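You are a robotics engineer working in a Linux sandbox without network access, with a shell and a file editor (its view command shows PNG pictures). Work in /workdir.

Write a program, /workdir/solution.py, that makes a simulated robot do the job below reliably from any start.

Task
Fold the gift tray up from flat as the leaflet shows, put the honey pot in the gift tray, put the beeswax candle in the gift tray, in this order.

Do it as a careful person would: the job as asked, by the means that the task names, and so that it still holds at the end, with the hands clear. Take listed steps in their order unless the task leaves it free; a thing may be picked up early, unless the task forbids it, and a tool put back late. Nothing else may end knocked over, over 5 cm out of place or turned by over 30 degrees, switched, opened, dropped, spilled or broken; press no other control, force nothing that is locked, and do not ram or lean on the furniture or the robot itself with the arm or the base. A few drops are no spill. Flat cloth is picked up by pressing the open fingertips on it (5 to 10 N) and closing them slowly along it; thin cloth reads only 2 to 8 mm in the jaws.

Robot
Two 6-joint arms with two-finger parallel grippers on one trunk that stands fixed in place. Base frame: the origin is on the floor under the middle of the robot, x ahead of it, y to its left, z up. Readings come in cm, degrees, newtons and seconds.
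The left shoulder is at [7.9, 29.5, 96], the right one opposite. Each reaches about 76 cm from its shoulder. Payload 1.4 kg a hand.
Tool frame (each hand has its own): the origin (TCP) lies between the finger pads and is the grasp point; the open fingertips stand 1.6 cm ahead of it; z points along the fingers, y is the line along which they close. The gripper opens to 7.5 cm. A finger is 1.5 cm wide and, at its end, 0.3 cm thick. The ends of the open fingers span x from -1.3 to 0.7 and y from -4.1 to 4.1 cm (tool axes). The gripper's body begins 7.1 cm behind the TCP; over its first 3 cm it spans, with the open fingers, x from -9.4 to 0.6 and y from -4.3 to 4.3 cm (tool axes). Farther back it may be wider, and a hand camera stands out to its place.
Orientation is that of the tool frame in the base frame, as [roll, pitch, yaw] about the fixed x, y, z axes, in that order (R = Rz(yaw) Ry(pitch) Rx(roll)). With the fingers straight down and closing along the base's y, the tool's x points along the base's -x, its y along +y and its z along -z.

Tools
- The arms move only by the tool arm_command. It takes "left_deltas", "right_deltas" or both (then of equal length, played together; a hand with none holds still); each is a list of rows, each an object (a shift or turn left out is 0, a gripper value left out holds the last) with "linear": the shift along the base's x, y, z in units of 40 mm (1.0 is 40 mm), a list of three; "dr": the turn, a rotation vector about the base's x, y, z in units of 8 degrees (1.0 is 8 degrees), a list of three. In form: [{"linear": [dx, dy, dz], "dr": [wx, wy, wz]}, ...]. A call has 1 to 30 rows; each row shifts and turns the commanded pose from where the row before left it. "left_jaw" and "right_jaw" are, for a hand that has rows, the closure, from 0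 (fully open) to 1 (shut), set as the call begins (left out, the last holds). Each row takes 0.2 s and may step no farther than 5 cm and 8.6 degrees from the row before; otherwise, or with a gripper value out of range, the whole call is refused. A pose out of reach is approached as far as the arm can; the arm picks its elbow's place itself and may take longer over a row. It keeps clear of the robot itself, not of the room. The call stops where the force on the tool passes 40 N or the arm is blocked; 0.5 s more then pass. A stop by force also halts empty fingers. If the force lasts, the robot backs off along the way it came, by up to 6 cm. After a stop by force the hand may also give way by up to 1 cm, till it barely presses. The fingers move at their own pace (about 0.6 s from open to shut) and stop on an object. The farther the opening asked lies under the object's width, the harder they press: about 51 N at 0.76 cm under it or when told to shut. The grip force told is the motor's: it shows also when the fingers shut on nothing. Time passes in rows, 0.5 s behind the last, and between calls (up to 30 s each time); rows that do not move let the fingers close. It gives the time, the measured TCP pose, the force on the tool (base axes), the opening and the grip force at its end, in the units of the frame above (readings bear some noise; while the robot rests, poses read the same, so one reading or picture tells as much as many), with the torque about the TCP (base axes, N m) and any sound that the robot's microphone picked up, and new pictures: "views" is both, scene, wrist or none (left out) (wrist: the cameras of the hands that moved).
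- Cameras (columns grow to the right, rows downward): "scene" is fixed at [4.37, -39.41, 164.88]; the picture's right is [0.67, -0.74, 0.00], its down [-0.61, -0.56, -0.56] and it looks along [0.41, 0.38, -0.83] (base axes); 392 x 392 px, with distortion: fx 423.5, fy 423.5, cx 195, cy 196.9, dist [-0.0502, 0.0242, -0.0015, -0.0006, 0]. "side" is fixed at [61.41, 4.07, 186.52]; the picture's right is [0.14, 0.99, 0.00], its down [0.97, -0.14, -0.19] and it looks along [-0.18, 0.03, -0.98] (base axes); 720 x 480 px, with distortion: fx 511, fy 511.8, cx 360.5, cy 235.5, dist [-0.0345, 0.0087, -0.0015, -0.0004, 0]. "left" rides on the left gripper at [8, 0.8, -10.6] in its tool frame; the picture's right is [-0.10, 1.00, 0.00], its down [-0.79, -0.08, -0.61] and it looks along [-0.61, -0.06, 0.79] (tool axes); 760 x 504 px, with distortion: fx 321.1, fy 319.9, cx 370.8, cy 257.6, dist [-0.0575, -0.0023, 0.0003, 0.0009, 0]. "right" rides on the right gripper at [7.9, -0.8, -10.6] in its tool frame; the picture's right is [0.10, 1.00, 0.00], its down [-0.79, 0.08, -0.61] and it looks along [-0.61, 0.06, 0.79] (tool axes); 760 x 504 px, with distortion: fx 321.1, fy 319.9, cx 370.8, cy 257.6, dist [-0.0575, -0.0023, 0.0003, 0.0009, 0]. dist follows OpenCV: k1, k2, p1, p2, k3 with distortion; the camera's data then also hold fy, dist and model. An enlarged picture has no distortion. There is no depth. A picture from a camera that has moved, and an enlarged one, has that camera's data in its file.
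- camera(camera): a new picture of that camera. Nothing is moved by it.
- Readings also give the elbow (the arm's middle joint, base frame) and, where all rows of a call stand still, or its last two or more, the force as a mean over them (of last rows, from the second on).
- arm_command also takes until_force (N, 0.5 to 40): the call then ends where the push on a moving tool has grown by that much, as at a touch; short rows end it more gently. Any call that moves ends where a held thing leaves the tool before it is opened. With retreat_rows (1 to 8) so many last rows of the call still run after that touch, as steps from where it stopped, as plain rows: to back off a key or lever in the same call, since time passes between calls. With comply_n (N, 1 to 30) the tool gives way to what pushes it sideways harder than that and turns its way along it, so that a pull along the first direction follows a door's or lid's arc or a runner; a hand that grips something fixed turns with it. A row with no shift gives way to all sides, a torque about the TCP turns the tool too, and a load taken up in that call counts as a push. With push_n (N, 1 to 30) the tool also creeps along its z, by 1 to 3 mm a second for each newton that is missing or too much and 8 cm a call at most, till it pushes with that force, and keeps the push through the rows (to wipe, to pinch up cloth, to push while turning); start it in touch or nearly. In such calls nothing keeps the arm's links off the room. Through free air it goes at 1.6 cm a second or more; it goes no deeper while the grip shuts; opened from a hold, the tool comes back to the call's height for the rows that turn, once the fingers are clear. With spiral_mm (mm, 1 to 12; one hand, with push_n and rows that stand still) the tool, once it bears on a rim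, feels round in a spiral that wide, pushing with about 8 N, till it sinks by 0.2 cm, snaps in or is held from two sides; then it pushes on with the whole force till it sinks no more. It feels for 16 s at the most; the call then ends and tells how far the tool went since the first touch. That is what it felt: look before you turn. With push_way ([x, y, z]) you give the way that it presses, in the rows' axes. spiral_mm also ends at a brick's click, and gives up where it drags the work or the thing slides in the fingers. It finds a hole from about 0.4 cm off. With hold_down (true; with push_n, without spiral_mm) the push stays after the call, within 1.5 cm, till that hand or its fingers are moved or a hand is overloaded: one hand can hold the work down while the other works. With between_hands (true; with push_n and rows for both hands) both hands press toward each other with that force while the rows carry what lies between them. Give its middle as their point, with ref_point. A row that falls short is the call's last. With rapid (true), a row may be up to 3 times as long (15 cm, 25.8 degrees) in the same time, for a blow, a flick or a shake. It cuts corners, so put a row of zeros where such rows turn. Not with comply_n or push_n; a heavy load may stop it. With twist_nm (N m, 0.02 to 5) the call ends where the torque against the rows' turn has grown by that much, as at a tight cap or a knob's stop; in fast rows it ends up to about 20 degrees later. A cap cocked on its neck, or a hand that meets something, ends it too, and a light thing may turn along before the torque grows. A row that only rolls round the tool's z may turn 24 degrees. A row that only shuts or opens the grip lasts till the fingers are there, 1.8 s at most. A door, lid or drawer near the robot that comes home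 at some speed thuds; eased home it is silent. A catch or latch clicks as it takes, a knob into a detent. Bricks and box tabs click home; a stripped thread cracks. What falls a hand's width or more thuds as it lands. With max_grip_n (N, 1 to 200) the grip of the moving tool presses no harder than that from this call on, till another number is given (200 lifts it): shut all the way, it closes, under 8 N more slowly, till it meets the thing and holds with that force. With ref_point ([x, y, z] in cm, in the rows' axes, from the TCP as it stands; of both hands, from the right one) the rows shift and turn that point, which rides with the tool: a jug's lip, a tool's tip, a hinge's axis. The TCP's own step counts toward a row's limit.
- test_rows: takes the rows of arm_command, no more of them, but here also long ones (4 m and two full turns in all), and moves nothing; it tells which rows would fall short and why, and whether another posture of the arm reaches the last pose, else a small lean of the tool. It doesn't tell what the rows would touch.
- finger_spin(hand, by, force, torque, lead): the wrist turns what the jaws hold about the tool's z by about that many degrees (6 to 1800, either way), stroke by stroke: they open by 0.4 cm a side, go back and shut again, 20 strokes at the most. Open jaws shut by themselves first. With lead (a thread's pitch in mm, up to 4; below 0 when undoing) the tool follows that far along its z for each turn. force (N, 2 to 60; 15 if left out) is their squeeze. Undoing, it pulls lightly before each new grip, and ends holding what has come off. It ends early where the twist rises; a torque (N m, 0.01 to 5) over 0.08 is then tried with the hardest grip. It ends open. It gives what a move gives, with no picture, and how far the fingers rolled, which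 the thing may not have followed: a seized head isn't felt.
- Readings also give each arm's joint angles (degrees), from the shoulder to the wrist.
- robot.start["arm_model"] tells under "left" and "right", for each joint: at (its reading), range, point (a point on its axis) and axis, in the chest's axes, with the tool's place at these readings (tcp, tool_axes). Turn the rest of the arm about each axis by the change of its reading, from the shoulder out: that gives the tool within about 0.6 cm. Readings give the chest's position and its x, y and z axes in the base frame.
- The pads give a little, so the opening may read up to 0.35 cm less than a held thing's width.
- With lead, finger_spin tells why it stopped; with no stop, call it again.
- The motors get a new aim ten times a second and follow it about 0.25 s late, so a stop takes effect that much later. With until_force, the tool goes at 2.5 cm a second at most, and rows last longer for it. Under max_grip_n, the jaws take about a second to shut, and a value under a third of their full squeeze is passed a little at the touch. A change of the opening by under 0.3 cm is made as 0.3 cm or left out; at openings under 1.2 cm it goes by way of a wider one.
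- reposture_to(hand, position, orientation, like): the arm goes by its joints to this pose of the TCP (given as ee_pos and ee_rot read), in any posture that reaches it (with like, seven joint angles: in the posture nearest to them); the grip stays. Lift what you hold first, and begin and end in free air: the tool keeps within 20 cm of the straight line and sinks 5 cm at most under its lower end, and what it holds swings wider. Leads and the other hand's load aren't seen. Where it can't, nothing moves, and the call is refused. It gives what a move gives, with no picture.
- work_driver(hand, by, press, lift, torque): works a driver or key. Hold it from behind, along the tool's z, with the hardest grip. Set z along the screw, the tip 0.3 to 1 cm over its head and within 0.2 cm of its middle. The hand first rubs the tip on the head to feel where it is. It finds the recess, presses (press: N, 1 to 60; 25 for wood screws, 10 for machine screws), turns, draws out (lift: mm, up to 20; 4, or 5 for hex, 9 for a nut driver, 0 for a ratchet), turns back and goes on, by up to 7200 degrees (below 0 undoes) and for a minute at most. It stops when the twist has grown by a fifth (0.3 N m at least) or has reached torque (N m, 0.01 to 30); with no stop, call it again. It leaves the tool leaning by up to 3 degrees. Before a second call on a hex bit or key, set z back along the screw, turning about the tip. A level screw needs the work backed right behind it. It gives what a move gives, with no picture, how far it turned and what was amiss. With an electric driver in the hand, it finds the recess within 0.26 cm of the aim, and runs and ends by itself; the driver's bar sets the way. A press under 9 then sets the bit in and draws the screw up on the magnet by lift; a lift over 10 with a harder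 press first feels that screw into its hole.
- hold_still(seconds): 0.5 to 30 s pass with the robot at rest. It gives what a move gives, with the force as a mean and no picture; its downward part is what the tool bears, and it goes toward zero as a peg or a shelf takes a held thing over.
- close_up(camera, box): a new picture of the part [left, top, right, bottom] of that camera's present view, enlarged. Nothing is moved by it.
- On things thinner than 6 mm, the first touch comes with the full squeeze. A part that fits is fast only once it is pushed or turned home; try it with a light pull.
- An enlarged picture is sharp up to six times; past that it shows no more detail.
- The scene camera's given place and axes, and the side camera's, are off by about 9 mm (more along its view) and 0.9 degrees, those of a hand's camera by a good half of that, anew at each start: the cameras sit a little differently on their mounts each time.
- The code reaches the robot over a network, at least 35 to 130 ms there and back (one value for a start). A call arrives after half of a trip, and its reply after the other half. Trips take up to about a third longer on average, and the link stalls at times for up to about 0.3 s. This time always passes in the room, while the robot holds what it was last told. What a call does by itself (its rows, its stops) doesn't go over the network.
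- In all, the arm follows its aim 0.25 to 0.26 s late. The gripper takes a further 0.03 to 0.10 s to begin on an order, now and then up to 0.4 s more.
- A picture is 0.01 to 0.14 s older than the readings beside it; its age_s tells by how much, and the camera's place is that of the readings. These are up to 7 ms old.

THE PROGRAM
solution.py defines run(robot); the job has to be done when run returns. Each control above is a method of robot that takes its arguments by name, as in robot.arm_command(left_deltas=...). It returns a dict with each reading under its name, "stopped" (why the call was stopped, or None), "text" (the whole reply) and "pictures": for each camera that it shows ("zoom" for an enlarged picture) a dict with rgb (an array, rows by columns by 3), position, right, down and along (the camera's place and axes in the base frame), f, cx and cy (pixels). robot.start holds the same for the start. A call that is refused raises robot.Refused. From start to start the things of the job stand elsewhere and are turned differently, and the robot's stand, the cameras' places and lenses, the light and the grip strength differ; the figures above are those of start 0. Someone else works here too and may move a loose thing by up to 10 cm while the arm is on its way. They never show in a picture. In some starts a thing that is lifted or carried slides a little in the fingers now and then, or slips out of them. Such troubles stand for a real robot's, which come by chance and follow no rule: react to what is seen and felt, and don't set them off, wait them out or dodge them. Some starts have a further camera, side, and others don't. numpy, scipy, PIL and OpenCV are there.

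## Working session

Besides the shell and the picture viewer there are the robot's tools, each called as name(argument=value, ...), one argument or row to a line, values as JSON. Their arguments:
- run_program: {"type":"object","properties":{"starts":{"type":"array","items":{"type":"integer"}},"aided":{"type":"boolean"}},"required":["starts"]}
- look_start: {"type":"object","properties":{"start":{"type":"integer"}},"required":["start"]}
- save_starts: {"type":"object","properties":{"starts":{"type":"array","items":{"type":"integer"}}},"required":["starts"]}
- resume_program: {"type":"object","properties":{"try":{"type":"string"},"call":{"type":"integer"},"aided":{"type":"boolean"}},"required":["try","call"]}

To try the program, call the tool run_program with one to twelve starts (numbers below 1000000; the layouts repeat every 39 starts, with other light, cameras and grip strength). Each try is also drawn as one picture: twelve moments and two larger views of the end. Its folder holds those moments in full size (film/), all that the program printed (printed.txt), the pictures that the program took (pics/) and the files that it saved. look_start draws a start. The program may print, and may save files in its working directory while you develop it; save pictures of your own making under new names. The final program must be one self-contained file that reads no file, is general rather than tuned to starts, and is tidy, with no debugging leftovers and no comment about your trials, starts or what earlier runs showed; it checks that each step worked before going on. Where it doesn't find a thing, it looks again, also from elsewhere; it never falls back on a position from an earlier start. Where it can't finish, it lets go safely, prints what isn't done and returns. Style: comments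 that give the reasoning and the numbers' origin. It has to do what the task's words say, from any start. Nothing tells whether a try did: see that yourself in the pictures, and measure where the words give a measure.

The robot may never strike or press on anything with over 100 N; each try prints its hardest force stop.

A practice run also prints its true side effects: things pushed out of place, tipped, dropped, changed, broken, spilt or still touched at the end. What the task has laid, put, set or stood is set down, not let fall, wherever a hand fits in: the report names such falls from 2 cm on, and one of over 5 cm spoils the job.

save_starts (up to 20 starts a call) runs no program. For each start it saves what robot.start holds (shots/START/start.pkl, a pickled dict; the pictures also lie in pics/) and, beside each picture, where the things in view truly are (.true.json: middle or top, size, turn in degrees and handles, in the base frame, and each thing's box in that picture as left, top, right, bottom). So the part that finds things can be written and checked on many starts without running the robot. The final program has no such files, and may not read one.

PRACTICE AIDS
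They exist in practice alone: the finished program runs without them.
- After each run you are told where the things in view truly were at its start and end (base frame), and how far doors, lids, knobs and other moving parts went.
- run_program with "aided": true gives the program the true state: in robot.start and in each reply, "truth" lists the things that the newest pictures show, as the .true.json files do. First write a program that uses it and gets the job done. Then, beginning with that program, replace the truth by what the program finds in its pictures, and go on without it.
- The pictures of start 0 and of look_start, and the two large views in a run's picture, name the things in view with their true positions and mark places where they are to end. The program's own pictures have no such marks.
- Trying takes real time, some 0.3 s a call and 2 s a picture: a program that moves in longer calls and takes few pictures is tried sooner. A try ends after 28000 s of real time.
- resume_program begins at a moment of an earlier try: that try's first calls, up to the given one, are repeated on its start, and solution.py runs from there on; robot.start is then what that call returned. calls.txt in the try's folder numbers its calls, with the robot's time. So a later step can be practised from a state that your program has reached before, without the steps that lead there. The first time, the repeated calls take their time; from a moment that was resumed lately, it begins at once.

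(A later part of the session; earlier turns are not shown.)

```bash
cd /workdir && cat src/e_move.py src/g_fill.py
```

```text
# ---------------------------------------------------------------- moving

OPEN = 7.5
# Balls round the hand (x, y, z from the TCP, radius): body, finger rail, wrist, camera and its stalk.
HAND = np.array([[-4.4, 0, -11.6, 4.8], [-4.4, 3.2, -9.2, 2.6], [-4.4, -3.2, -9.2, 2.6], [-4.4, 0, -17.5, 4.3],
                 [-7.6, 0, -8.9, 2.0], [8.4, 0, -11.8, 2.0], [3.5, 0, -13.0, 1.5]])
FINGER = np.array([[-0.2, 0.3, 0.5, 1.0], [-1.5, 0.5, -2.4, 1.7], [-3.0, 0.7, -5.4, 2.3]])
# The robot's guard keeps the hand off its own beam, which acts like a box up to this x and z.
BEAM = np.array([16.0, 86.0])
# Hands pass over the table at this height, above the pot and the upright end flaps (11.5 cm).
CRUISE = TABLE + 14


def balls(poses, gap):
    """Centres (pose, ball, 3) and radii of the balls round the hand; the fingers' come last."""
    fingers = FINGER + [0, gap / 2, 0, 0]
    local = np.r_[HAND, fingers, fingers * [1, -1, 1, 1]]
    points, axes = np.array([p.point for p in poses]), np.array([p.axes for p in poses])
    return points[:, None] + (local[:, :3] - TIP) @ axes.transpose(0, 2, 1), local[:, 3]


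def finger_room(pose, gap, points):
    """The least distance of points from the fingers: wedges that widen by 30 degrees along -x and 13 along y."""
    x, y, z = ((points - pose.point) @ pose.axes).T
    out = abs(y) - gap / 2
    return np.max([x - 0.7, (-0.75 - x) * cos(30) + z * sin(30), out - 0.3 + z * sin(13), -out, z, -z - 9], 0).min()


def apart(poses, gap, others, other_gap):
    """The least distance between two hands that go through these poses together."""
    (a, radii), (b, other_radii) = balls(poses, gap), balls(others, other_gap)
    return (length(a[:, :, None] - b[:, None]) - radii[:, None] - other_radii).min()


class Mover:
    """The robot's calls, with the arms' friction, calibration and surroundings taken into account."""

    def __init__(self, robot):
        self.robot = robot
        self.arms = [Arm("left", 1, robot.start), Arm("right", -1, robot.start)]
        self.tracker = Tracker(self.arms)
        self.tray = self.tracker.tray
        self.edge = None
        # The things' feet in the base frame, and in the tray's axes for those that stand in it.
        self.things, self.placed = {}, {}
        self.heard = ""
        # After a step has gone wrong, its postures' scores are shaken by up to this factor, so that another is tried.
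        self.variety, self.dice = 1.0, np.random.default_rng(0)

    def arm(self, side):
        return self.arms[0 if side > 0 else 1]

    def other(self, arm):
        return self.arm(-arm.side)

    def call(self, control, **arguments):
        try:
            reply = getattr(self.robot, control)(**arguments)
        except self.robot.Refused as refusal:
            raise Failed(f"a move was refused ({refusal})")
        for arm in self.arms:
            if f"{arm.name}_ee_pos" in reply:
                arm.read(reply)
        self.heard += str(reply.get("heard", ""))
        return reply

    def wait(self, seconds):
        self.call("hold_still", seconds=seconds)

    def synchronise(self, arm):
        """Makes the robot's command for this hand a known one; the hand must be in free air."""
        tcp, axes = forward(arm.side, arm.measured)
        joints = arm.measured.copy()
        self.call("reposture_to", hand=arm.name, position=tcp.tolist(),
                  orientation=Rotation.from_matrix(axes).as_euler("xyz", degrees=True).tolist())
        arm.adopt(joints)

    def move(self, paths, pace=1.0, gaps=None, rest=0, **options):
        """Takes hands through equally long lists of poses in step, at pace cm a row, and sets their openings."""
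        gaps = gaps or {}
        starts = {arm: arm.aim for arm in paths}
        steps = []
        for ends in zip(*paths.values()):
            legs = list(zip(starts.values(), ends))
            count = int(np.ceil(max(max(length(b.point - a.point) / pace, (length(b.force) - length(a.force)) / 0.9,
                                        length(turn_vector(b.axes @ a.axes.T)) / min(7.5, 7 * pace), 0.1)
                                    for a, b in legs)))
            steps += [[a.towards(b, (k + 1) / count) for a, b in legs] for k in range(count)]
            starts = dict(zip(paths, ends))
        for k, arm in enumerate(paths):
            if steps and self.spare(arm, [step[k] for step in steps]) < 0:
                raise Failed(f"the {arm.name} hand cannot reach")
        rows = {arm: [] for arm in [*paths, *gaps]}
        for step in steps:
            commands = {arm: arm.command(pose) for arm, pose in zip(paths, step)}
            # A row may be 5 cm and 8.6 degrees long at most.
            count = int(max(max(length(end[0] - arm.sent[0]) / 4.8, length(turn_vector(end[1] @ arm.sent[1].T)) / 8.4)
                            for arm, end in commands.items())) + 1
            for arm in rows:
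                rows[arm] += [row(arm.sent, commands[arm], 1 / count) if arm in paths else {}] * count
                arm.sent = commands.get(arm, arm.sent)
        total = max(len(next(iter(rows.values()))) + rest, 1)
        size = int(np.ceil(total / np.ceil(total / 30)))
        for first in range(0, total, size):
            arguments = {f"{arm.name}_deltas": (rows[arm] + [{}] * total)[first:min(first + size, total)] for arm in rows}
            arguments.update({f"{arm.name}_jaw": 1 - gap / OPEN for arm, gap in gaps.items()})
            reply = self.call("arm_command", **arguments, **options)
            # Fingers that only open are sometimes told as out of reach, when the hand merely sags by 3 degrees.
            trouble = reply["stopped"] or next((key for key in reply if "out of reach" in key and paths), None)
            if trouble:
                # A stop makes the measured poses the command, for both arms.
                for arm in self.arms if reply["stopped"] else paths:
                    arm.adopt(arm.measured)
                raise (Slipped if "left the tool" in trouble else Failed)(f"a move ended early ({trouble})")

    def go(self, arm, *poses, gap=None, **options):
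        self.move({arm: list(poses)}, gaps=None if gap is None else {arm: gap}, **options)

    def grip(self, arm, gap, force=200):
        """Opens or shuts the fingers, and gives them the time for it; a force of 200 means no limit."""
        self.move({}, gaps={arm: gap}, rest=4, max_grip_n=force)

    def press(self, touches, force):
        """Sets fingertips down and presses; at 11 cm/s the first touch alone would pass the 40 N stop."""
        self.move({arm: [touch.moved(0.8 * UP)] for arm, touch in touches.items()}, pace=1.5, rest=1)
        if any(length(arm.pose.point - arm.aim.point) > 1.5 for arm in touches):
            raise Failed("a finger came down on something")
        self.move({arm: [touch.pressing(-force * UP)] for arm, touch in touches.items()}, pace=0.2, rest=1)

    def nudge(self, arm, pose, **options):
        """A move with card loose between the fingers, which the robot may take for a held thing that gets lost."""
        other, aim = self.other(arm), self.other(arm).aim
        try:
            self.go(arm, pose, **options)
        except Slipped:
            self.go(other, aim)
            self.go(arm, pose, **options)

    def insist(self, arm, poses, limit=7.0, **options):
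        """Goes from pose to pose against the card, pressing with whatever it takes to keep up, up to a limit."""
        for pose in poses:
            # In its softest direction an arm gives 1 cm to 1.3 N.
            force = arm.force + 1.3 * (arm.aim.point - arm.pose.point)
            self.nudge(arm, pose.pressing(force * limit / max(length(force), limit)), rest=1, **options)

    def above(self, arm, pose, height):
        """The pose raised to a height, and eased toward a comfortable one as far as the joints need it."""
        raised = pose.moved(max(height - pose.point[2], 0) * UP)
        outward = (pose.point - SHOULDER * [1, arm.side, 1])[:2]
        away = angle_of(*outward)
        camera = away + 180 + np.clip(wrap(angle_of(*pose.axes[:2, 0]) - away - 180), -100, 100)
        easy = Pose(raised.point - max(length(outward) - 50, 0) * unit(away), pointing(camera, 20, away))
        eased = [raised.towards(easy, part) for part in np.linspace(0, 1, 9)]
        return max(eased, key=lambda candidate: min(self.spare(arm, [candidate]), 4))

    def route(self, arm, goal, height=CRUISE):
        """Poses that lead up to a height, across by the joints, and down to a goal."""
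        ends = [self.above(arm, pose, height) for pose in (arm.aim, goal)]
        first, last = (arm.solve(pose.point, pose.axes)[0] for pose in ends)
        across = []
        for part in np.linspace(0, 1, int(abs(last - first).max() / 20) + 2)[1:-1]:
            pose = arm.true_pose(first + part * (last - first))
            pose.point[2] = ends[0].point[2] * (1 - part) + ends[1].point[2] * part
            across.append(self.above(arm, pose, height))
        return [ends[0]] + across + [ends[1], goal]

    def routes(self, goals, height=CRUISE):
        routes = {arm: self.route(arm, goal, height) for arm, goal in goals.items()}
        count = max(map(len, routes.values()))
        return {arm: r[:-2] + r[-2:-1] * (count - len(r) + 1) + r[-1:] for arm, r in routes.items()}

    def travel(self, goals, height=CRUISE, gaps=None):
        """Brings free hands to their goals at the same time."""
        self.move(self.routes(goals, height), pace=3.5, gaps=gaps, rest=1)

    def spare(self, arm, poses):
        return arm.solve(np.array([p.point for p in poses]), np.array([p.axes for p in poses]))[1].min()

    def room(self, arm, poses, gap=0.0, tray=None, ignore=None):
        """The least clearance (cm) of a hand in these poses; 4 degrees to a joint's limit count as 1 cm."""
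        centres, radii = balls(poses, gap)
        body, body_radii = centres[:, :len(HAND)], radii[:len(HAND)]
        rooms = [self.spare(arm, poses) / 4, (body[..., 2] - body_radii).min() - TABLE + 1,
                 (length(np.maximum(body[..., ::2] - BEAM, 0)) - body_radii).min() + 1]
        for name, foot in self.things.items():
            if name != ignore:
                beyond = np.stack([length((centres - foot)[..., :2]) - 2.6, (centres - foot)[..., 2] - 6.5], -1)
                rooms.append((length(np.maximum(beyond, 0)) - radii).min())
        if self.edge is not None:
            # The leaflet's stand is at the back of the table; the hands keep to the front 40 cm.
            rooms.append(self.edge + 42 - (centres[..., 0] + radii).max())
        if tray:
            rim = tray.rim(ignore)
            rooms.append((length(body[:, :, None] - rim[::3]) - body_radii[:, None]).min() + 1)
            rooms.append(0.5 + 2 * min(finger_room(pose, gap, rim) for pose in poses))
        self.rooms = rooms
        return min(rooms)

    def berth(self, *trays):
        """How far the tray in these states stays from the pot and the candle."""
        rim = np.concatenate([tray.rim() for tray in trays])
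        return min(length((rim - foot)[:, :2]).min() - 2.6 for foot in self.things.values())

    def ease(self, arm, poses, *arguments, **options):
        """A posture's score: its room, up to 3 cm, less a little for a twisted wrist."""
        twist = abs(arm.solve(poses[0].point, poses[0].axes)[0][5])
        return min(self.room(arm, poses, *arguments, **options), 3) * (1 - twist / 800)

    def objection(self, paths, margin=0.0):
        """What the robot's own guards have against taking hands through these poses in step, if anything.

        Over the table the poses are tried nearer to the robot by a margin, which leaves room to correct them.
        """
        rows = {}
        for arm, poses in paths.items():
            if self.spare(arm, poses) < 0.5:
                return f"{arm.name} hand cannot reach"
            ends = [arm.sent, *map(copy.copy(arm).command, poses)]
            rows[f"{arm.name}_deltas"] = [row(a, b) for a, b in zip(ends, ends[1:])]
        text = self.call("test_rows", **rows)["text"]
        return text if "short" in text else ""

    def choose(self, options, what):
        """The best of (score, {arm: poses}, ...) that the robot allows, together with the way there."""
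        options = sorted((option for option in options if option[0] > 0),
                         key=lambda option: -option[0] * self.dice.uniform(1, self.variety))
        barred, asked = set(), 0
        for _, paths, *more in options:
            marks = {arm: np.array([[p.point, *p.axes] for p in poses]).tobytes() for arm, poses in paths.items()}
            if asked < 80 and barred.isdisjoint(marks.values()):
                asked += 1
                routes = self.routes({arm: poses[0] for arm, poses in paths.items()})
                objection = self.objection({arm: routes[arm][:-1] + poses for arm, poses in paths.items()})
                if not objection:
                    return paths, *more
                # Unless the hands are in each other's way, a posture that fails will fail with any partner.
                barred.update(marks[arm] for arm in paths if f"{arm.name} hand" in objection and "other arm" not in objection)
        raise Failed(f"no posture was found to {what}")

    def picture(self, arm):
        view = View(self.robot.camera(camera=arm.name)["pictures"][arm.name])
        joints = arm.joints_in(view)
        arm.place_camera(view, arm.true_pose(joints), arm.error)
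        return view, joints

    def notice(self, views, reach=13):
        """Looks for the things round where they last stood. Returns the names of those seen."""
        seen = []
        for name, foot in self.things.items():
            # From lower than 37 degrees a picture says little about the distance.
            steep = [view for view in views if (view.position - foot)[2] > 0.6 * length(view.position - foot)]
            if name in self.placed:
                self.things[name] = self.tray.at(*self.placed[name])
            elif steep:
                alone = sum(length(other - foot) < 2 * reach for other in self.things.values()) == 1
                low, high = np.clip([foot[:2] - reach, foot[:2] + reach], [self.edge, -99], [self.edge + 42, 99])
                found = find_thing(name, steep, self.tray, low, high, alone)
                if found is None and (found := find_in_tray(name, steep, self.tray, foot)) is not None:
                    self.placed[name] = self.tray.local(found)
                if found is not None:
                    self.things[name] = found
                    seen.append(name)
        return seen

    def look(self, *arms, span=1.5, loaded=False, guesses=()):
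        """Fits the tray in new pictures of these hands, searching wider if it is not where it was expected.

        Guesses are states that it may now be in; the first one is what was intended.
        """
        tracker, pictures = self.tracker, [(arm, *self.picture(arm)) for arm in arms]
        for reach, yaw_reach in (span, 4 * span), (12, 30):
            before, results = (tracker.state, tracker.spread), []
            for number, guess in enumerate(guesses or [self.tray]):
                tracker.store(*before)
                self.tray.state[:] = guess.state
                scores = [tracker.fit(*picture, reach, yaw_reach, loaded) for picture in pictures]
                if any(scores):
                    scores = [score or tracker.fit(*picture, 0.5, 2, loaded) for score, picture in zip(scores, pictures)]
                    # Card in front of card shows few edges, so what was intended has a head start of 10 points.
                    results.append((sum(scores) + 10 * (number == 0), tracker.state, tracker.spread))
            if results:
                tracker.store(*max(results, key=lambda result: result[0])[1:])
                return [view for _, view, _ in pictures]
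            tracker.store(*before)
            tracker.doubt(6, 20, 6.0 * (abs(self.tray.state[3:5]).max() > 2), {h: 8.0 for h in HINGES if self.tray[h] > 5})
        raise Failed("the tray was not seen")


# ---------------------------------------------------------------- filling the tray

# Each thing is gripped at this height: the pot at its middle, the domed candle where it is widest.
GRIP_HEIGHT = {"honey pot": 3.0, "beeswax candle": 1.4}
# The two stand this far from the middle of the tray, whose inside is 16 cm long.
SPOT = 3.6
# The pot's weight pulls the hand 1.5 cm under these heights.
LOW, OVER_THE_WALL, HOVER = 3.0, END_HEIGHT + 3.0, 9.5


def width_of(name):
    return 2 * SHAPES[name][..., 0].max()


class Job(Folder):
    def ways_in(self, name):
        """(score, arm, poses) to pick a thing up, carry it low to the tray, lift it over the wall and set it down."""
        tray, foot, ways = self.tray, self.things[name], []
        arm = self.arm(foot[1] - tray.middle[1])
        spot = max((tray.at(u, 0, CARD) for u in (-SPOT, SPOT)),
                   key=lambda spot: sum(length(spot - self.things[other]) for other in self.placed) - length(spot - foot) / 10)
        outside = [point for point in np.linspace(foot, spot, 40) if (abs(tray.local(point)[:2]) > [14, 11]).any()]
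        beside = [foot, *outside][-1]
        # The fingers lean only about their closing line, so that the pads lie flat on the thing's sides.
        for camera, tilt in itertools.product(range(0, 360, 20), (0, 12, 24, 36, 48)):
            grasp = Pose(foot + GRIP_HEIGHT[name] * UP, pointing(camera, tilt, camera + 180)).back(-0.7)
            pick = [grasp.back(HOVER), grasp]
            a = self.ease(arm, pick, OPEN, tray, name)
            for spin in range(-100, 101, 20) if a > 0 else ():
                carry = [grasp.turned(part * spin * UP, foot).moved(place - foot + lift * UP) for part, place, lift in (
                    (0.5, (foot + beside) / 2, LOW), (1, beside, LOW), (1, beside, OVER_THE_WALL),
                    (1, spot, OVER_THE_WALL - CARD), (1, spot, 0))]
                b = self.ease(arm, carry, width_of(name) + 1.6, tray, name)
                ways.append((min(a, b) + (a + b) / 10 - tilt / 100 - abs(spin) / 500 if b > 0 else b, arm, pick + carry))
        return ways

    def seek(self, arm, name):
        """Looks for a thing that is not where it was, from several sides and ever farther round."""
        foot = self.things[name]
        for camera, shift in (180, 0), (180 - 60 * arm.side, 8), (180 + 60 * arm.side, -8):
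            self.travel({arm: self.above(arm, Pose(foot + [-4, shift * arm.side, 0], pointing(camera)), CRUISE + 8)})
            if name in self.notice([self.picture(arm)[0]], 25):
                return
        raise Failed(f"the {name} was not seen")

    def put_in(self, name):
        """Stands the pot or the candle in the tray."""
        planned, shift = self.things[name], np.zeros(3)
        arm, (_, grasp, *carry) = self.begin_alone(self.ways_in(name), f"put the {name} in the tray", OPEN)
        # It may be moved while the hand is on its way, so the last look is from just above it.
        for distance in HOVER, 6.0:
            self.go(arm, grasp.moved(shift).back(distance), rest=1)
            if name not in self.notice([self.picture(arm)[0]]):
                return self.seek(arm, name)
            shift = self.things[name] - planned
            if length(shift) > 2.5 or name in self.placed:
                return
        grasp = grasp.moved(shift)
        self.go(arm, grasp.back(6.0), grasp.back(1.5))
        self.go(arm, grasp, pace=0.4, rest=1)
        self.grip(arm, 0, 25)
        try:
            self.carry(arm, name, grasp, carry)
        except Failed:
            if self.holds(arm, name):
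                self.go(arm, arm.pose, *self.route(arm, grasp.moved(2 * UP), grasp.point[2] + OVER_THE_WALL))
                self.set_down(arm, name, grasp)
            else:
                self.things[name] = np.array([*arm.pose.point[:2], TABLE])
            raise

    def holds(self, arm, name):
        return abs(arm.gap - width_of(name)) < 0.8

    def carry(self, arm, name, grasp, way):
        """Takes the gripped thing low over the table to the tray, then over its wall and down into it."""
        def go(*poses, **options):
            if not self.holds(arm, name):
                raise Failed(f"the {name} is not in the fingers")
            self.go(arm, *poses, **options)

        before = self.tray.copy()
        go(grasp.moved(LOW * UP), pace=0.6)
        go(*way[:2], pace=1.5)
        self.look(self.other(arm))
        rise, over, down = self.tray.follow(before, way[2:])
        go(rise, over, rest=1)
        # The weight pulls the soft arm aside by up to a cm, which is made up before the narrow way down.
        down = down.moved((over.point - arm.pose.point) * [1, 1, 0])
        go(down.moved(2 * UP))
        go(down.moved(UP))
        self.set_down(arm, name, down)
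        self.placed[name] = self.tray.local(self.things[name])

    def set_down(self, arm, name, pose):
        """Lowers the held thing till the surface bears it, which going 3 mm too far makes sure of, and lets go."""
        self.go(arm, pose.moved(-0.3 * UP), pace=0.3, rest=2)
        self.things[name] = np.array([*arm.pose.back(0.7).point[:2], TABLE])
        self.go(arm, Pose(arm.pose.point * [1, 1, 0] + arm.aim.point * UP, arm.aim.axes), gap=width_of(name) + 1.6, rest=3)
        self.go(arm, arm.aim.moved(OVER_THE_WALL * UP))

    def next_step(self):
        if len(self.things) < len(SHAPES):
            return (self.survey,)
        return self.next_fold() or next(((self.put_in, name) for name in SHAPES if name not in self.placed), None)

    def back_off(self):
        """Opens what the fingers hold and takes both hands up and out of the work, as far as they will go."""
        for arm in self.arms:
            if 0.08 < arm.gap < OPEN - 0.3:
                with contextlib.suppress(Failed):
                    self.grip(arm, min(arm.gap + 2.0, OPEN))
        for arm in 2 * sorted(self.arms, key=lambda arm: -arm.pose.point[2]):
            # Straight back along the fingers is best; near the robot's body or the other hand it may be barred.
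            for out in [arm.pose.back(3), *(arm.pose.moved([x, y * arm.side, 3]) for x, y in ((0, 0), (3, 0), (1, 3)))]:
                way = [self.above(arm, out, height) for height in (TABLE, TABLE + 9, CRUISE)]
                way.append(self.above(arm, way[-1].moved(max(26 - arm.side * out.point[1], 0) * arm.side * LEFT), CRUISE))
                with contextlib.suppress(Failed):
                    if length(arm.pose.point - way[-1].point) > 6 and not self.objection({arm: way}):
                        self.go(arm, *way, pace=1.5)
        for arm in self.arms:
            with contextlib.suppress(Failed):
                self.synchronise(arm)

    def attempt(self, action, *arguments):
        """Does one step and gets clear if it goes wrong. Tells whether all went well."""
        try:
            action(*arguments)
        except Failed as failure:
            print(f"{action.__name__}: {failure}")
            self.back_off()
            return False
        return True

    def work(self):
        tries, failures = collections.Counter(), collections.Counter()
        while step := self.next_step():
            name = (step[0].__name__, *(part for part in step[1:] if isinstance(part, (int, str))))
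            tries[name] += 1
            if tries[name] > (12 if step[0] == self.slide else 6):
                raise Failed(f"{name[0]} did not succeed")
            self.variety = 1 + 0.5 * failures[name]
            failures[name] += not self.attempt(*step)
            if self.edge is not None and not any(self.attempt(self.review, *post) for post in POSTS):
                raise Failed("the tray was lost from sight")


def run(robot):
    job = Job(robot)
    try:
        job.work()
        print("The tray is folded, with the honey pot and the beeswax candle in it.")
    except Failed as failure:
        left = [] if all(map(job.locked, SIGNS)) else ["folding the tray"]
        left += [f"putting the {name} in" for name in SHAPES if name not in job.placed]
        print(f"Stopped because {failure}. Not done: {', '.join(left) or 'the last look at the result'}.")
```

```bash
cd /workdir && cat src/c_arm.py; cat mk.py; cat dev/hook.py
```

```text
# ---------------------------------------------------------------- the arms

DOWN = np.diag([-1.0, 1.0, -1.0])
TIP = np.array([0.0, 0.0, 1.7])
# Link lengths and ranges are those of the robot's arm_model, whose third joint never moves.
SHOULDER, WRIST = np.array([6.0, 30.0, 96.0]), np.array([4.4, 0.0, 16.63])
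UPPER_ARM, FOREARM, FOREARM_BEND, HAND_LINK = 26.4, 25.224, 13.76, 7.4
RANGES = np.array([[-148, 173], [-88, 118], [FOREARM_BEND, 175], [-88, 88], [2, 178], [-118, 118]])
# Each joint is a spring (N m per degree) behind dry friction, which leaves it this many degrees short.
STIFFNESS = np.radians([80, 80, 80, 10, 10, 10])
LAG = np.array([0.3, 1.1, 0.85, 0.8, 0.75, 0.65])


class Pose:
    """The point between the fingertips, the tool's axes, and the force to press with there."""

    def __init__(self, point, axes, force=np.zeros(3)):
        self.point, self.axes, self.force = np.array(point, float), axes, np.array(force, float)

    def moved(self, shift):
        return Pose(self.point + shift, self.axes)

    def turned(self, vector, about):
        rotation = turn(vector)
        return Pose(about + rotation @ (self.point - about), rotation @ self.axes)

    def back(self, distance):
        return self.moved(-distance * self.axes[:, 2])

    def pressing(self, force):
        return Pose(self.point, self.axes, force)

    def towards(self, other, part):
        return Pose(self.point + part * (other.point - self.point),
                    turn(part * turn_vector(other.axes @ self.axes.T)) @ self.axes,
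                    self.force + part * (other.force - self.force))


def pointing(camera, tilt=0.0, way=0.0):
    """Tool axes with the camera at one azimuth and the fingers tilted from straight down toward another."""
    return turn(tilt * unit(way - 90)) @ turn((camera - 180) * UP) @ DOWN


def touching(point, axes, gap=0.0, normal=UP):
    """The pose in which the fingertips (1.5 by 0.3 cm each) touch a face at a point with their nearest corner."""
    return Pose(point + axes[:, :2] @ (np.clip(normal @ axes[:, :2] / 0.1, -1, 1) * [0.75, gap / 2 + 0.3]), axes)


def on_panel(u, v, heading, flip):
    """A grip on a panel, in the flat blank's axes: where the fingertips are and which way they point."""
    return Pose([u, v, 0], np.c_[flip * unit(heading + 90), flip * UP, unit(heading)])


def forward(side, joints):
    """TCP and tool axes for six joint angles."""
    swing, pitch = turn(-side * joints[0] * UP), sum(joints[1:4]) - 180
    links = np.array([joints[1], joints[1] + joints[2] - FOREARM_BEND, pitch + 180])
    reach = np.array([UPPER_ARM, FOREARM, HAND_LINK])
    axes = swing @ turn(pitch * LEFT) @ turn(side * (joints[4] - 90) * FORWARD) @ turn(side * joints[5] * UP) @ DOWN
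    wrist = SHOULDER * [1, side, 1] + swing @ [2 + reach @ sin(links), 0, reach @ cos(links)]
    return wrist + axes @ WRIST, axes


def inverse(side, tcp, axes):
    """Joint angles for tool poses (any number at once), and how many cm the arm is short of full stretch."""
    wrist = tcp - axes @ WRIST - SHOULDER * [1, side, 1]
    swing = angle_of(wrist[..., 0], wrist[..., 1])
    rows = np.moveaxis(axes @ DOWN, (-2, -1), (0, 1))
    outward, across = cos(swing) * rows[0] + sin(swing) * rows[1], cos(swing) * rows[1] - sin(swing) * rows[0]
    pitch = angle_of(rows[2, 2], outward[2])
    r = length(wrist[..., :2]) - 2 + HAND_LINK * sin(pitch)
    z = wrist[..., 2] + HAND_LINK * cos(pitch)
    span = np.hypot(r, z)
    elbow = np.degrees(np.arccos(np.clip((span ** 2 - UPPER_ARM ** 2 - FOREARM ** 2) / (2 * UPPER_ARM * FOREARM), -1, 1)))
    lift = angle_of(z, r) - angle_of(UPPER_ARM + FOREARM * cos(elbow), FOREARM * sin(elbow))
    elbow = elbow + FOREARM_BEND
    joints = np.stack([-side * swing, lift, elbow, pitch + 180 - lift - elbow,
                       90 - side * np.degrees(np.arcsin(np.clip(across[2], -1, 1))),
                       side * angle_of(across[1], across[0])], -1)
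    return joints, UPPER_ARM + FOREARM - span


class Arm:
    """One arm: its calibration, what it was last told, and the commands that bring it to a pose."""

    def __init__(self, name, side, reply):
        self.name, self.side = name, side
        # Camera shift (3) and turn (3) on the hand, joint offsets (6), shift of the whole arm (3).
        self.error = np.zeros(15)
        self.read(reply)
        self.adopt(self.measured)
        picture = reply["pictures"][name]
        tcp, axes = forward(side, self.measured)
        self.mount = (picture["position"] - tcp) @ axes, np.array([picture[k] for k in ("right", "down", "along")]) @ axes

    def read(self, reply):
        axes = Rotation.from_euler("xyz", reply[self.name + "_ee_rot"], degrees=True).as_matrix()
        self.measured = inverse(self.side, np.array(reply[self.name + "_ee_pos"], float), axes)[0]
        self.gap = reply[self.name + "_finger_gap"]

    def adopt(self, joints):
        """Takes these joint angles as what the robot now holds as its command."""
        self.planned, self.sent = joints.copy(), forward(self.side, joints)
        self.way, self.force = np.zeros(6), np.zeros(3)

    def true_pose(self, joints, error=None):
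        error = self.error if error is None else error
        tcp, axes = forward(self.side, joints + error[6:12])
        return Pose(tcp + error[12:] + axes @ TIP, axes)

    @property
    def pose(self):
        return self.true_pose(self.measured)

    @property
    def aim(self):
        return self.true_pose(self.planned).pressing(self.force)

    def solve(self, points, axes):
        """The joint readings for fingertip poses, and how many degrees they keep from their limits."""
        joints, slack = inverse(self.side, points - axes @ TIP - self.error[12:], axes)
        joints = joints - self.error[6:12]
        # Near full stretch the elbow's angle says little, so each cm of reach left counts as 5 degrees.
        return joints, np.minimum(np.minimum(joints - RANGES[:, 0], RANGES[:, 1] - joints).min(-1), 5 * slack)

    def joints_in(self, view):
        """The joint readings at which a picture of this hand's camera was taken."""
        axes = view.axes.T @ self.mount[1]
        return inverse(self.side, view.position - axes @ self.mount[0], axes)[0]

    def place_camera(self, view, hand, error):
        view.position = hand.point + hand.axes @ (self.mount[0] + error[:3] - TIP)
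        view.axes = self.mount[1] @ (hand.axes @ turn(error[3:6])).T

    def levers(self, joints):
        """How far the fingertips go for each joint's turn, in m per radian."""
        here = self.true_pose(joints).point
        return np.array([self.true_pose(joints + step).point - here for step in 0.01 * np.eye(6)]) / np.radians(1)

    def digs_in(self, pose, way):
        """By how many N a finger on the table presses harder for each N that holds it back along a way."""
        levers = self.levers(self.solve(pose.point, pose.axes)[0])
        give = levers.T @ (levers / STIFFNESS[:, None])
        return give[2] @ way / give[2, 2]

    def command(self, pose):
        """The TCP pose to ask for: ahead by each joint's lag, and by the spring travel that gives the force."""
        joints, spare = self.solve(pose.point, pose.axes)
        if spare < 0:
            raise Failed(f"the {self.name} hand cannot reach")
        self.way = np.clip(self.way + (joints - self.planned) / 0.1, -1, 1)
        self.planned, self.force = joints, pose.force
        springs = self.levers(joints) @ pose.force / STIFFNESS if pose.force.any() else 0
        return forward(self.side, joints + LAG * self.way + springs)


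def row(start, end, part=1.0):
    """One row of arm_command: that part of the way between two TCP poses, in its units of 4 cm and 8 degrees."""
    return {"linear": (part * (end[0] - start[0]) / 4).tolist(),
            "dr": (part * turn_vector(end[1] @ start[1].T) / 8).tolist()}
import sys,glob,pickle,base64,zlib
# mk.py final | mk.py K1 [run K0]: builds solution.py
s=''.join(open(f).read() for f in sorted(glob.glob('src/*.py')))
if sys.argv[1]!='final':
    state,k0,n0='',0,0
    if len(sys.argv)>2:
        d=glob.glob(f'runs/{sys.argv[2]}*')[0]; k0=int(sys.argv[3]); b=open(f'{d}/state{k0}.pkl','rb').read(); n0=pickle.loads(b)[0]
        state=base64.b64encode(zlib.compress(b)).decode(); print('resume',d[5:],'call',n0)
    s+=open('dev/truth.py').read()+f'STATE={state!r}\nK0={k0}\nK1={sys.argv[1]}\nN0={n0}\n'+open('dev/hook.py').read()
import os
if os.environ.get("X"): s+=open("dev/"+os.environ["X"]+".py").read()
open('solution.py','w').write(s); compile(s,'solution.py','exec')

# ======== development hook
import pickle,time,traceback,base64,zlib
from PIL import Image
OUT=open('out.txt','w'); LOG=[]
def say(*a): print(*a,file=OUT,flush=True)
class Proxy:
    def __init__(s,robot): s._r=robot; s.start=robot.start; s.Refused=robot.Refused; s.n=N0; s.truth=robot.start.get('truth'); s.clock=robot.start.get('clock',0); s.log('start',{},robot.start)
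    def log(s,name,kw,r):
        d={k:v for k,v in r.items() if k!='pictures'}
        d['cams']={c:{a:b for a,b in p.items() if a!='rgb'} for c,p in r.get('pictures',{}).items()}
        for c,p in r.get('pictures',{}).items(): Image.fromarray(p['rgb']).save(f'p{s.n:03d}_{c}.png',compress_level=1)
        d['call']=name; d['kw']=kw; d['n']=s.n; s.last=r
        if r.get('pictures') and 'truth' in r: s.truth=r['truth']
        s.clock=r.get('clock',s.clock); LOG.append(d)
        with open('log.pkl','ab') as f: pickle.dump(d,f)
    def __getattr__(s,name):
        def f(**kw):
            try: r=getattr(s._r,name)(**kw)
            except s.Refused as e: say('REFUSED',name,e); raise
            s.n+=1; s.log(name,kw,r)
            if name=='test_rows' and 'short' in r['text']: say('   test',r['text'][:5],r['text'][r['text'].find('('):][:70])
            x=[f'{k}={v}' for k,v in r.items() if ('reach' in k or 'heard' in k or k=='stopped') and v]
            if x: say('   !!',s.n,x)
            return r
        return f
def st(t):
    f=lambda k:'/'.join('%d'%round(t[h]) if t[h]==t[h] else '?' for h in HINGES if h[0] in k)
    s=t.state; return (f'({s[0]:.1f},{s[1]:.1f},{s[2]-74:.1f}) l{np.round(s[3])+0:.0f},{np.round(s[4])+0:.0f} y{s[5]:.1f} W{f("wall")} E{f("ear")} O{f(("outer","top","inner"))}').replace(' E0/0/0/0','').replace(' O0/0/0/0/0/0','').replace(' l0,0','').replace(' W0/0','')
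def install(job):
    P=job.robot; fit0=Tracker.fit; move0=Mover.move; choose0=Mover.choose
    def fit(self,arm,view,joints,*a,**k):
        pre=pickle.dumps(([x.__dict__ for x in self.arms],self.tray.state,self.spread,arm.name,joints,a,k,{x:y for x,y in view.__dict__.items() if np.size(y)<20}))
        ok=fit0(self,arm,view,joints,*a,**k); fit.n+=1
        open(f'f{fit.n:03d}.pkl','wb').write(pre); Image.fromarray(view.rgb).save(f'f{fit.n:03d}.png',compress_level=1)
        Image.fromarray(draw(view,self.tray)).save(f'o{fit.n:03d}.jpg',quality=85)
        T=st(true_tray(P.truth,self.tray)) if P.truth else ''
        say(f'{P.n} fit{fit.n}',arm.name[0],'ok' if ok else 'BAD','%d/%d m%.0f'%(self.quality[1],self.quality[0],self.quality[2]),st(self.tray),*(['| T',T] if T!=fit.T else [])); fit.T=T
        return ok
    fit.n=0; fit.T=''; Tracker.fit=fit
    def move(self,paths,*a,**k):
        try: return move0(self,paths,*a,**k)
        finally:
            who=traceback.extract_stack(limit=6); who=[w for w in who[:-1] if w.name not in('go','grip','travel','pinch','nudge')][-1]
            for arm in {**paths,**(k.get('gaps') or {})}:
                e=inverse(arm.side,*arm.sent)[0]-arm.measured
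                say(f'{P.n} t{P.clock:.0f} {who.name}:{who.lineno}',arm.name[0],','.join('%.1f'%x for x in arm.aim.point-[0,0,74]),'off',','.join('%.1f'%x for x in arm.pose.point-arm.aim.point),'%.0f°'%length(turn_vector(arm.pose.axes@arm.aim.axes.T)),'gap',arm.gap,*(['%.0fN'%P.last[arm.name+'_finger_force']] if arm.gap>0.5 and P.last.get(arm.name+'_finger_force',0)>1 else []),*(['F',np.round(arm.force)] if arm.force.any() else []))
                with open('lag.pkl','ab') as f: pickle.dump((arm.name,arm.planned,arm.way,e,arm.force,k.get('pace',1),k.get('rest',0),who.name,who.lineno),f)
    Mover.move=move
    def choose(self,options,what,*a,**k):
        options=list(options); r=choose0(self,options,what,*a,**k); sc=[o[0] for o in options if o[1] is r[0]]
        say('   choose',what,len(options),'best %.1f took %.1f'%(max(o[0] for o in options),sc[0]),[x for x in r[1:] if isinstance(x,(tuple,int,float))],*[f'{arm.name[0]} cam{angle_of(*p[-1].axes[:2,0]):.0f} tilt{np.degrees(np.arccos(-p[-1].axes[2,2])):.0f} way{angle_of(*p[-1].axes[:2,2]):.0f}' for arm,p in r[0].items()]); return r
    Mover.choose=choose
    notice0=Mover.notice
    def notice(self,*a,**k):
        t=time.time(); r=notice0(self,*a,**k); T={t['name']:t.get('centre') for t in P.truth or []}
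        say('   notice',*[f"{n[0]}{'' if n in r else '?'} {f[:2]} T{T.get(n)}" for n,f in self.things.items()],'%.1fs'%(time.time()-t)); return r
    Mover.notice=notice
    def peek(self,arm):
        self.robot.camera(camera=self.other(arm).name)
        ends=[self.tray.local(arm.pose.point+k*arm.gap/2*arm.pose.axes[:,1]) for k in (1,-1)]
        say('   peek',P.n,'tips',*['%.1f,%.1f,%.1f'%tuple(x) for x in sorted(ends,key=lambda x:abs(x[0]))],st(true_tray(P.truth,self.tray)).replace('nan','?') if P.truth else '')
    Mover.peek=peek
def checkpoint(job,k):
    d={a:b for a,b in job.__dict__.items() if a!='robot'}
    open(f'state{k}.pkl','wb').write(pickle.dumps((job.robot.n,flat(d)))); say(f'=== step {k} call {job.robot.n} t{job.robot.clock:.0f}')
def flat(d):
    T=d['tracker']; r={k:v for k,v in d.items() if k not in('arms','tracker','tray')}
    return dict(rest=r,arms=[a.__dict__ for a in d['arms']],tray=T.tray.state,spread=T.spread)
def run(robot):
    P=Proxy(robot)
    if STATE:
        s=pickle.loads(zlib.decompress(base64.b64decode(STATE)))[1]; job=Job.__new__(Job); job.robot=P; job.__dict__.update(presses={1:0,-1:0},clicked=set(),placed={},variety=1.0,dice=np.random.default_rng(0),outcomes=[{}]); job.arms=[Arm.__new__(Arm) for _ in range(2)]
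        for a,d in zip(job.arms,s['arms']): a.__dict__.update(d)
        job.tracker=Tracker(job.arms); job.tray=job.tracker.tray; job.tray.state[:]=s['tray']; job.tracker.spread=s['spread']; job.__dict__.update(s['rest']); job.placed=job.placed or {}
    else: job=Job(P)
    install(job)
    attempt0=Job.attempt; count=[K0]
    class Done(Exception): pass
    def attempt(self,action,*args):
        rev=action.__name__=='review'
        if not rev:
            checkpoint(job,count[0])
            if count[0]>=K1: raise Done
            count[0]+=1; tag=[x for x in args if isinstance(x,(int,str))]; say('>>>',action.__name__,tag)
        def f(*a):
            try: action(*a)
            except Failed as e:
                w=[x for x in traceback.extract_tb(e.__traceback__) if x.name not in('f','move','go','nudge','grip')]
                say('FAILED',e,*[f'{x.name}:{x.lineno}' for x in w]); raise
        f.__name__=action.__name__
        r=attempt0(self,f,*args)
        if rev and r or job.edge is None: say('<<<',st(job.tray),'| T',st(true_tray(P.truth,job.tray)) if P.truth else '','edge %.1f'%(job.edge or 0))
        return r
    Job.attempt=attempt
    try: job.work(); checkpoint(job,count[0]); print('finished after',count[0],'steps'); say('FINISHED')
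    except Done: print('reached step',count[0])
    except Exception as e:
        say(traceback.format_exc()); print('GAVE UP in step',count[0]-1,e)
```

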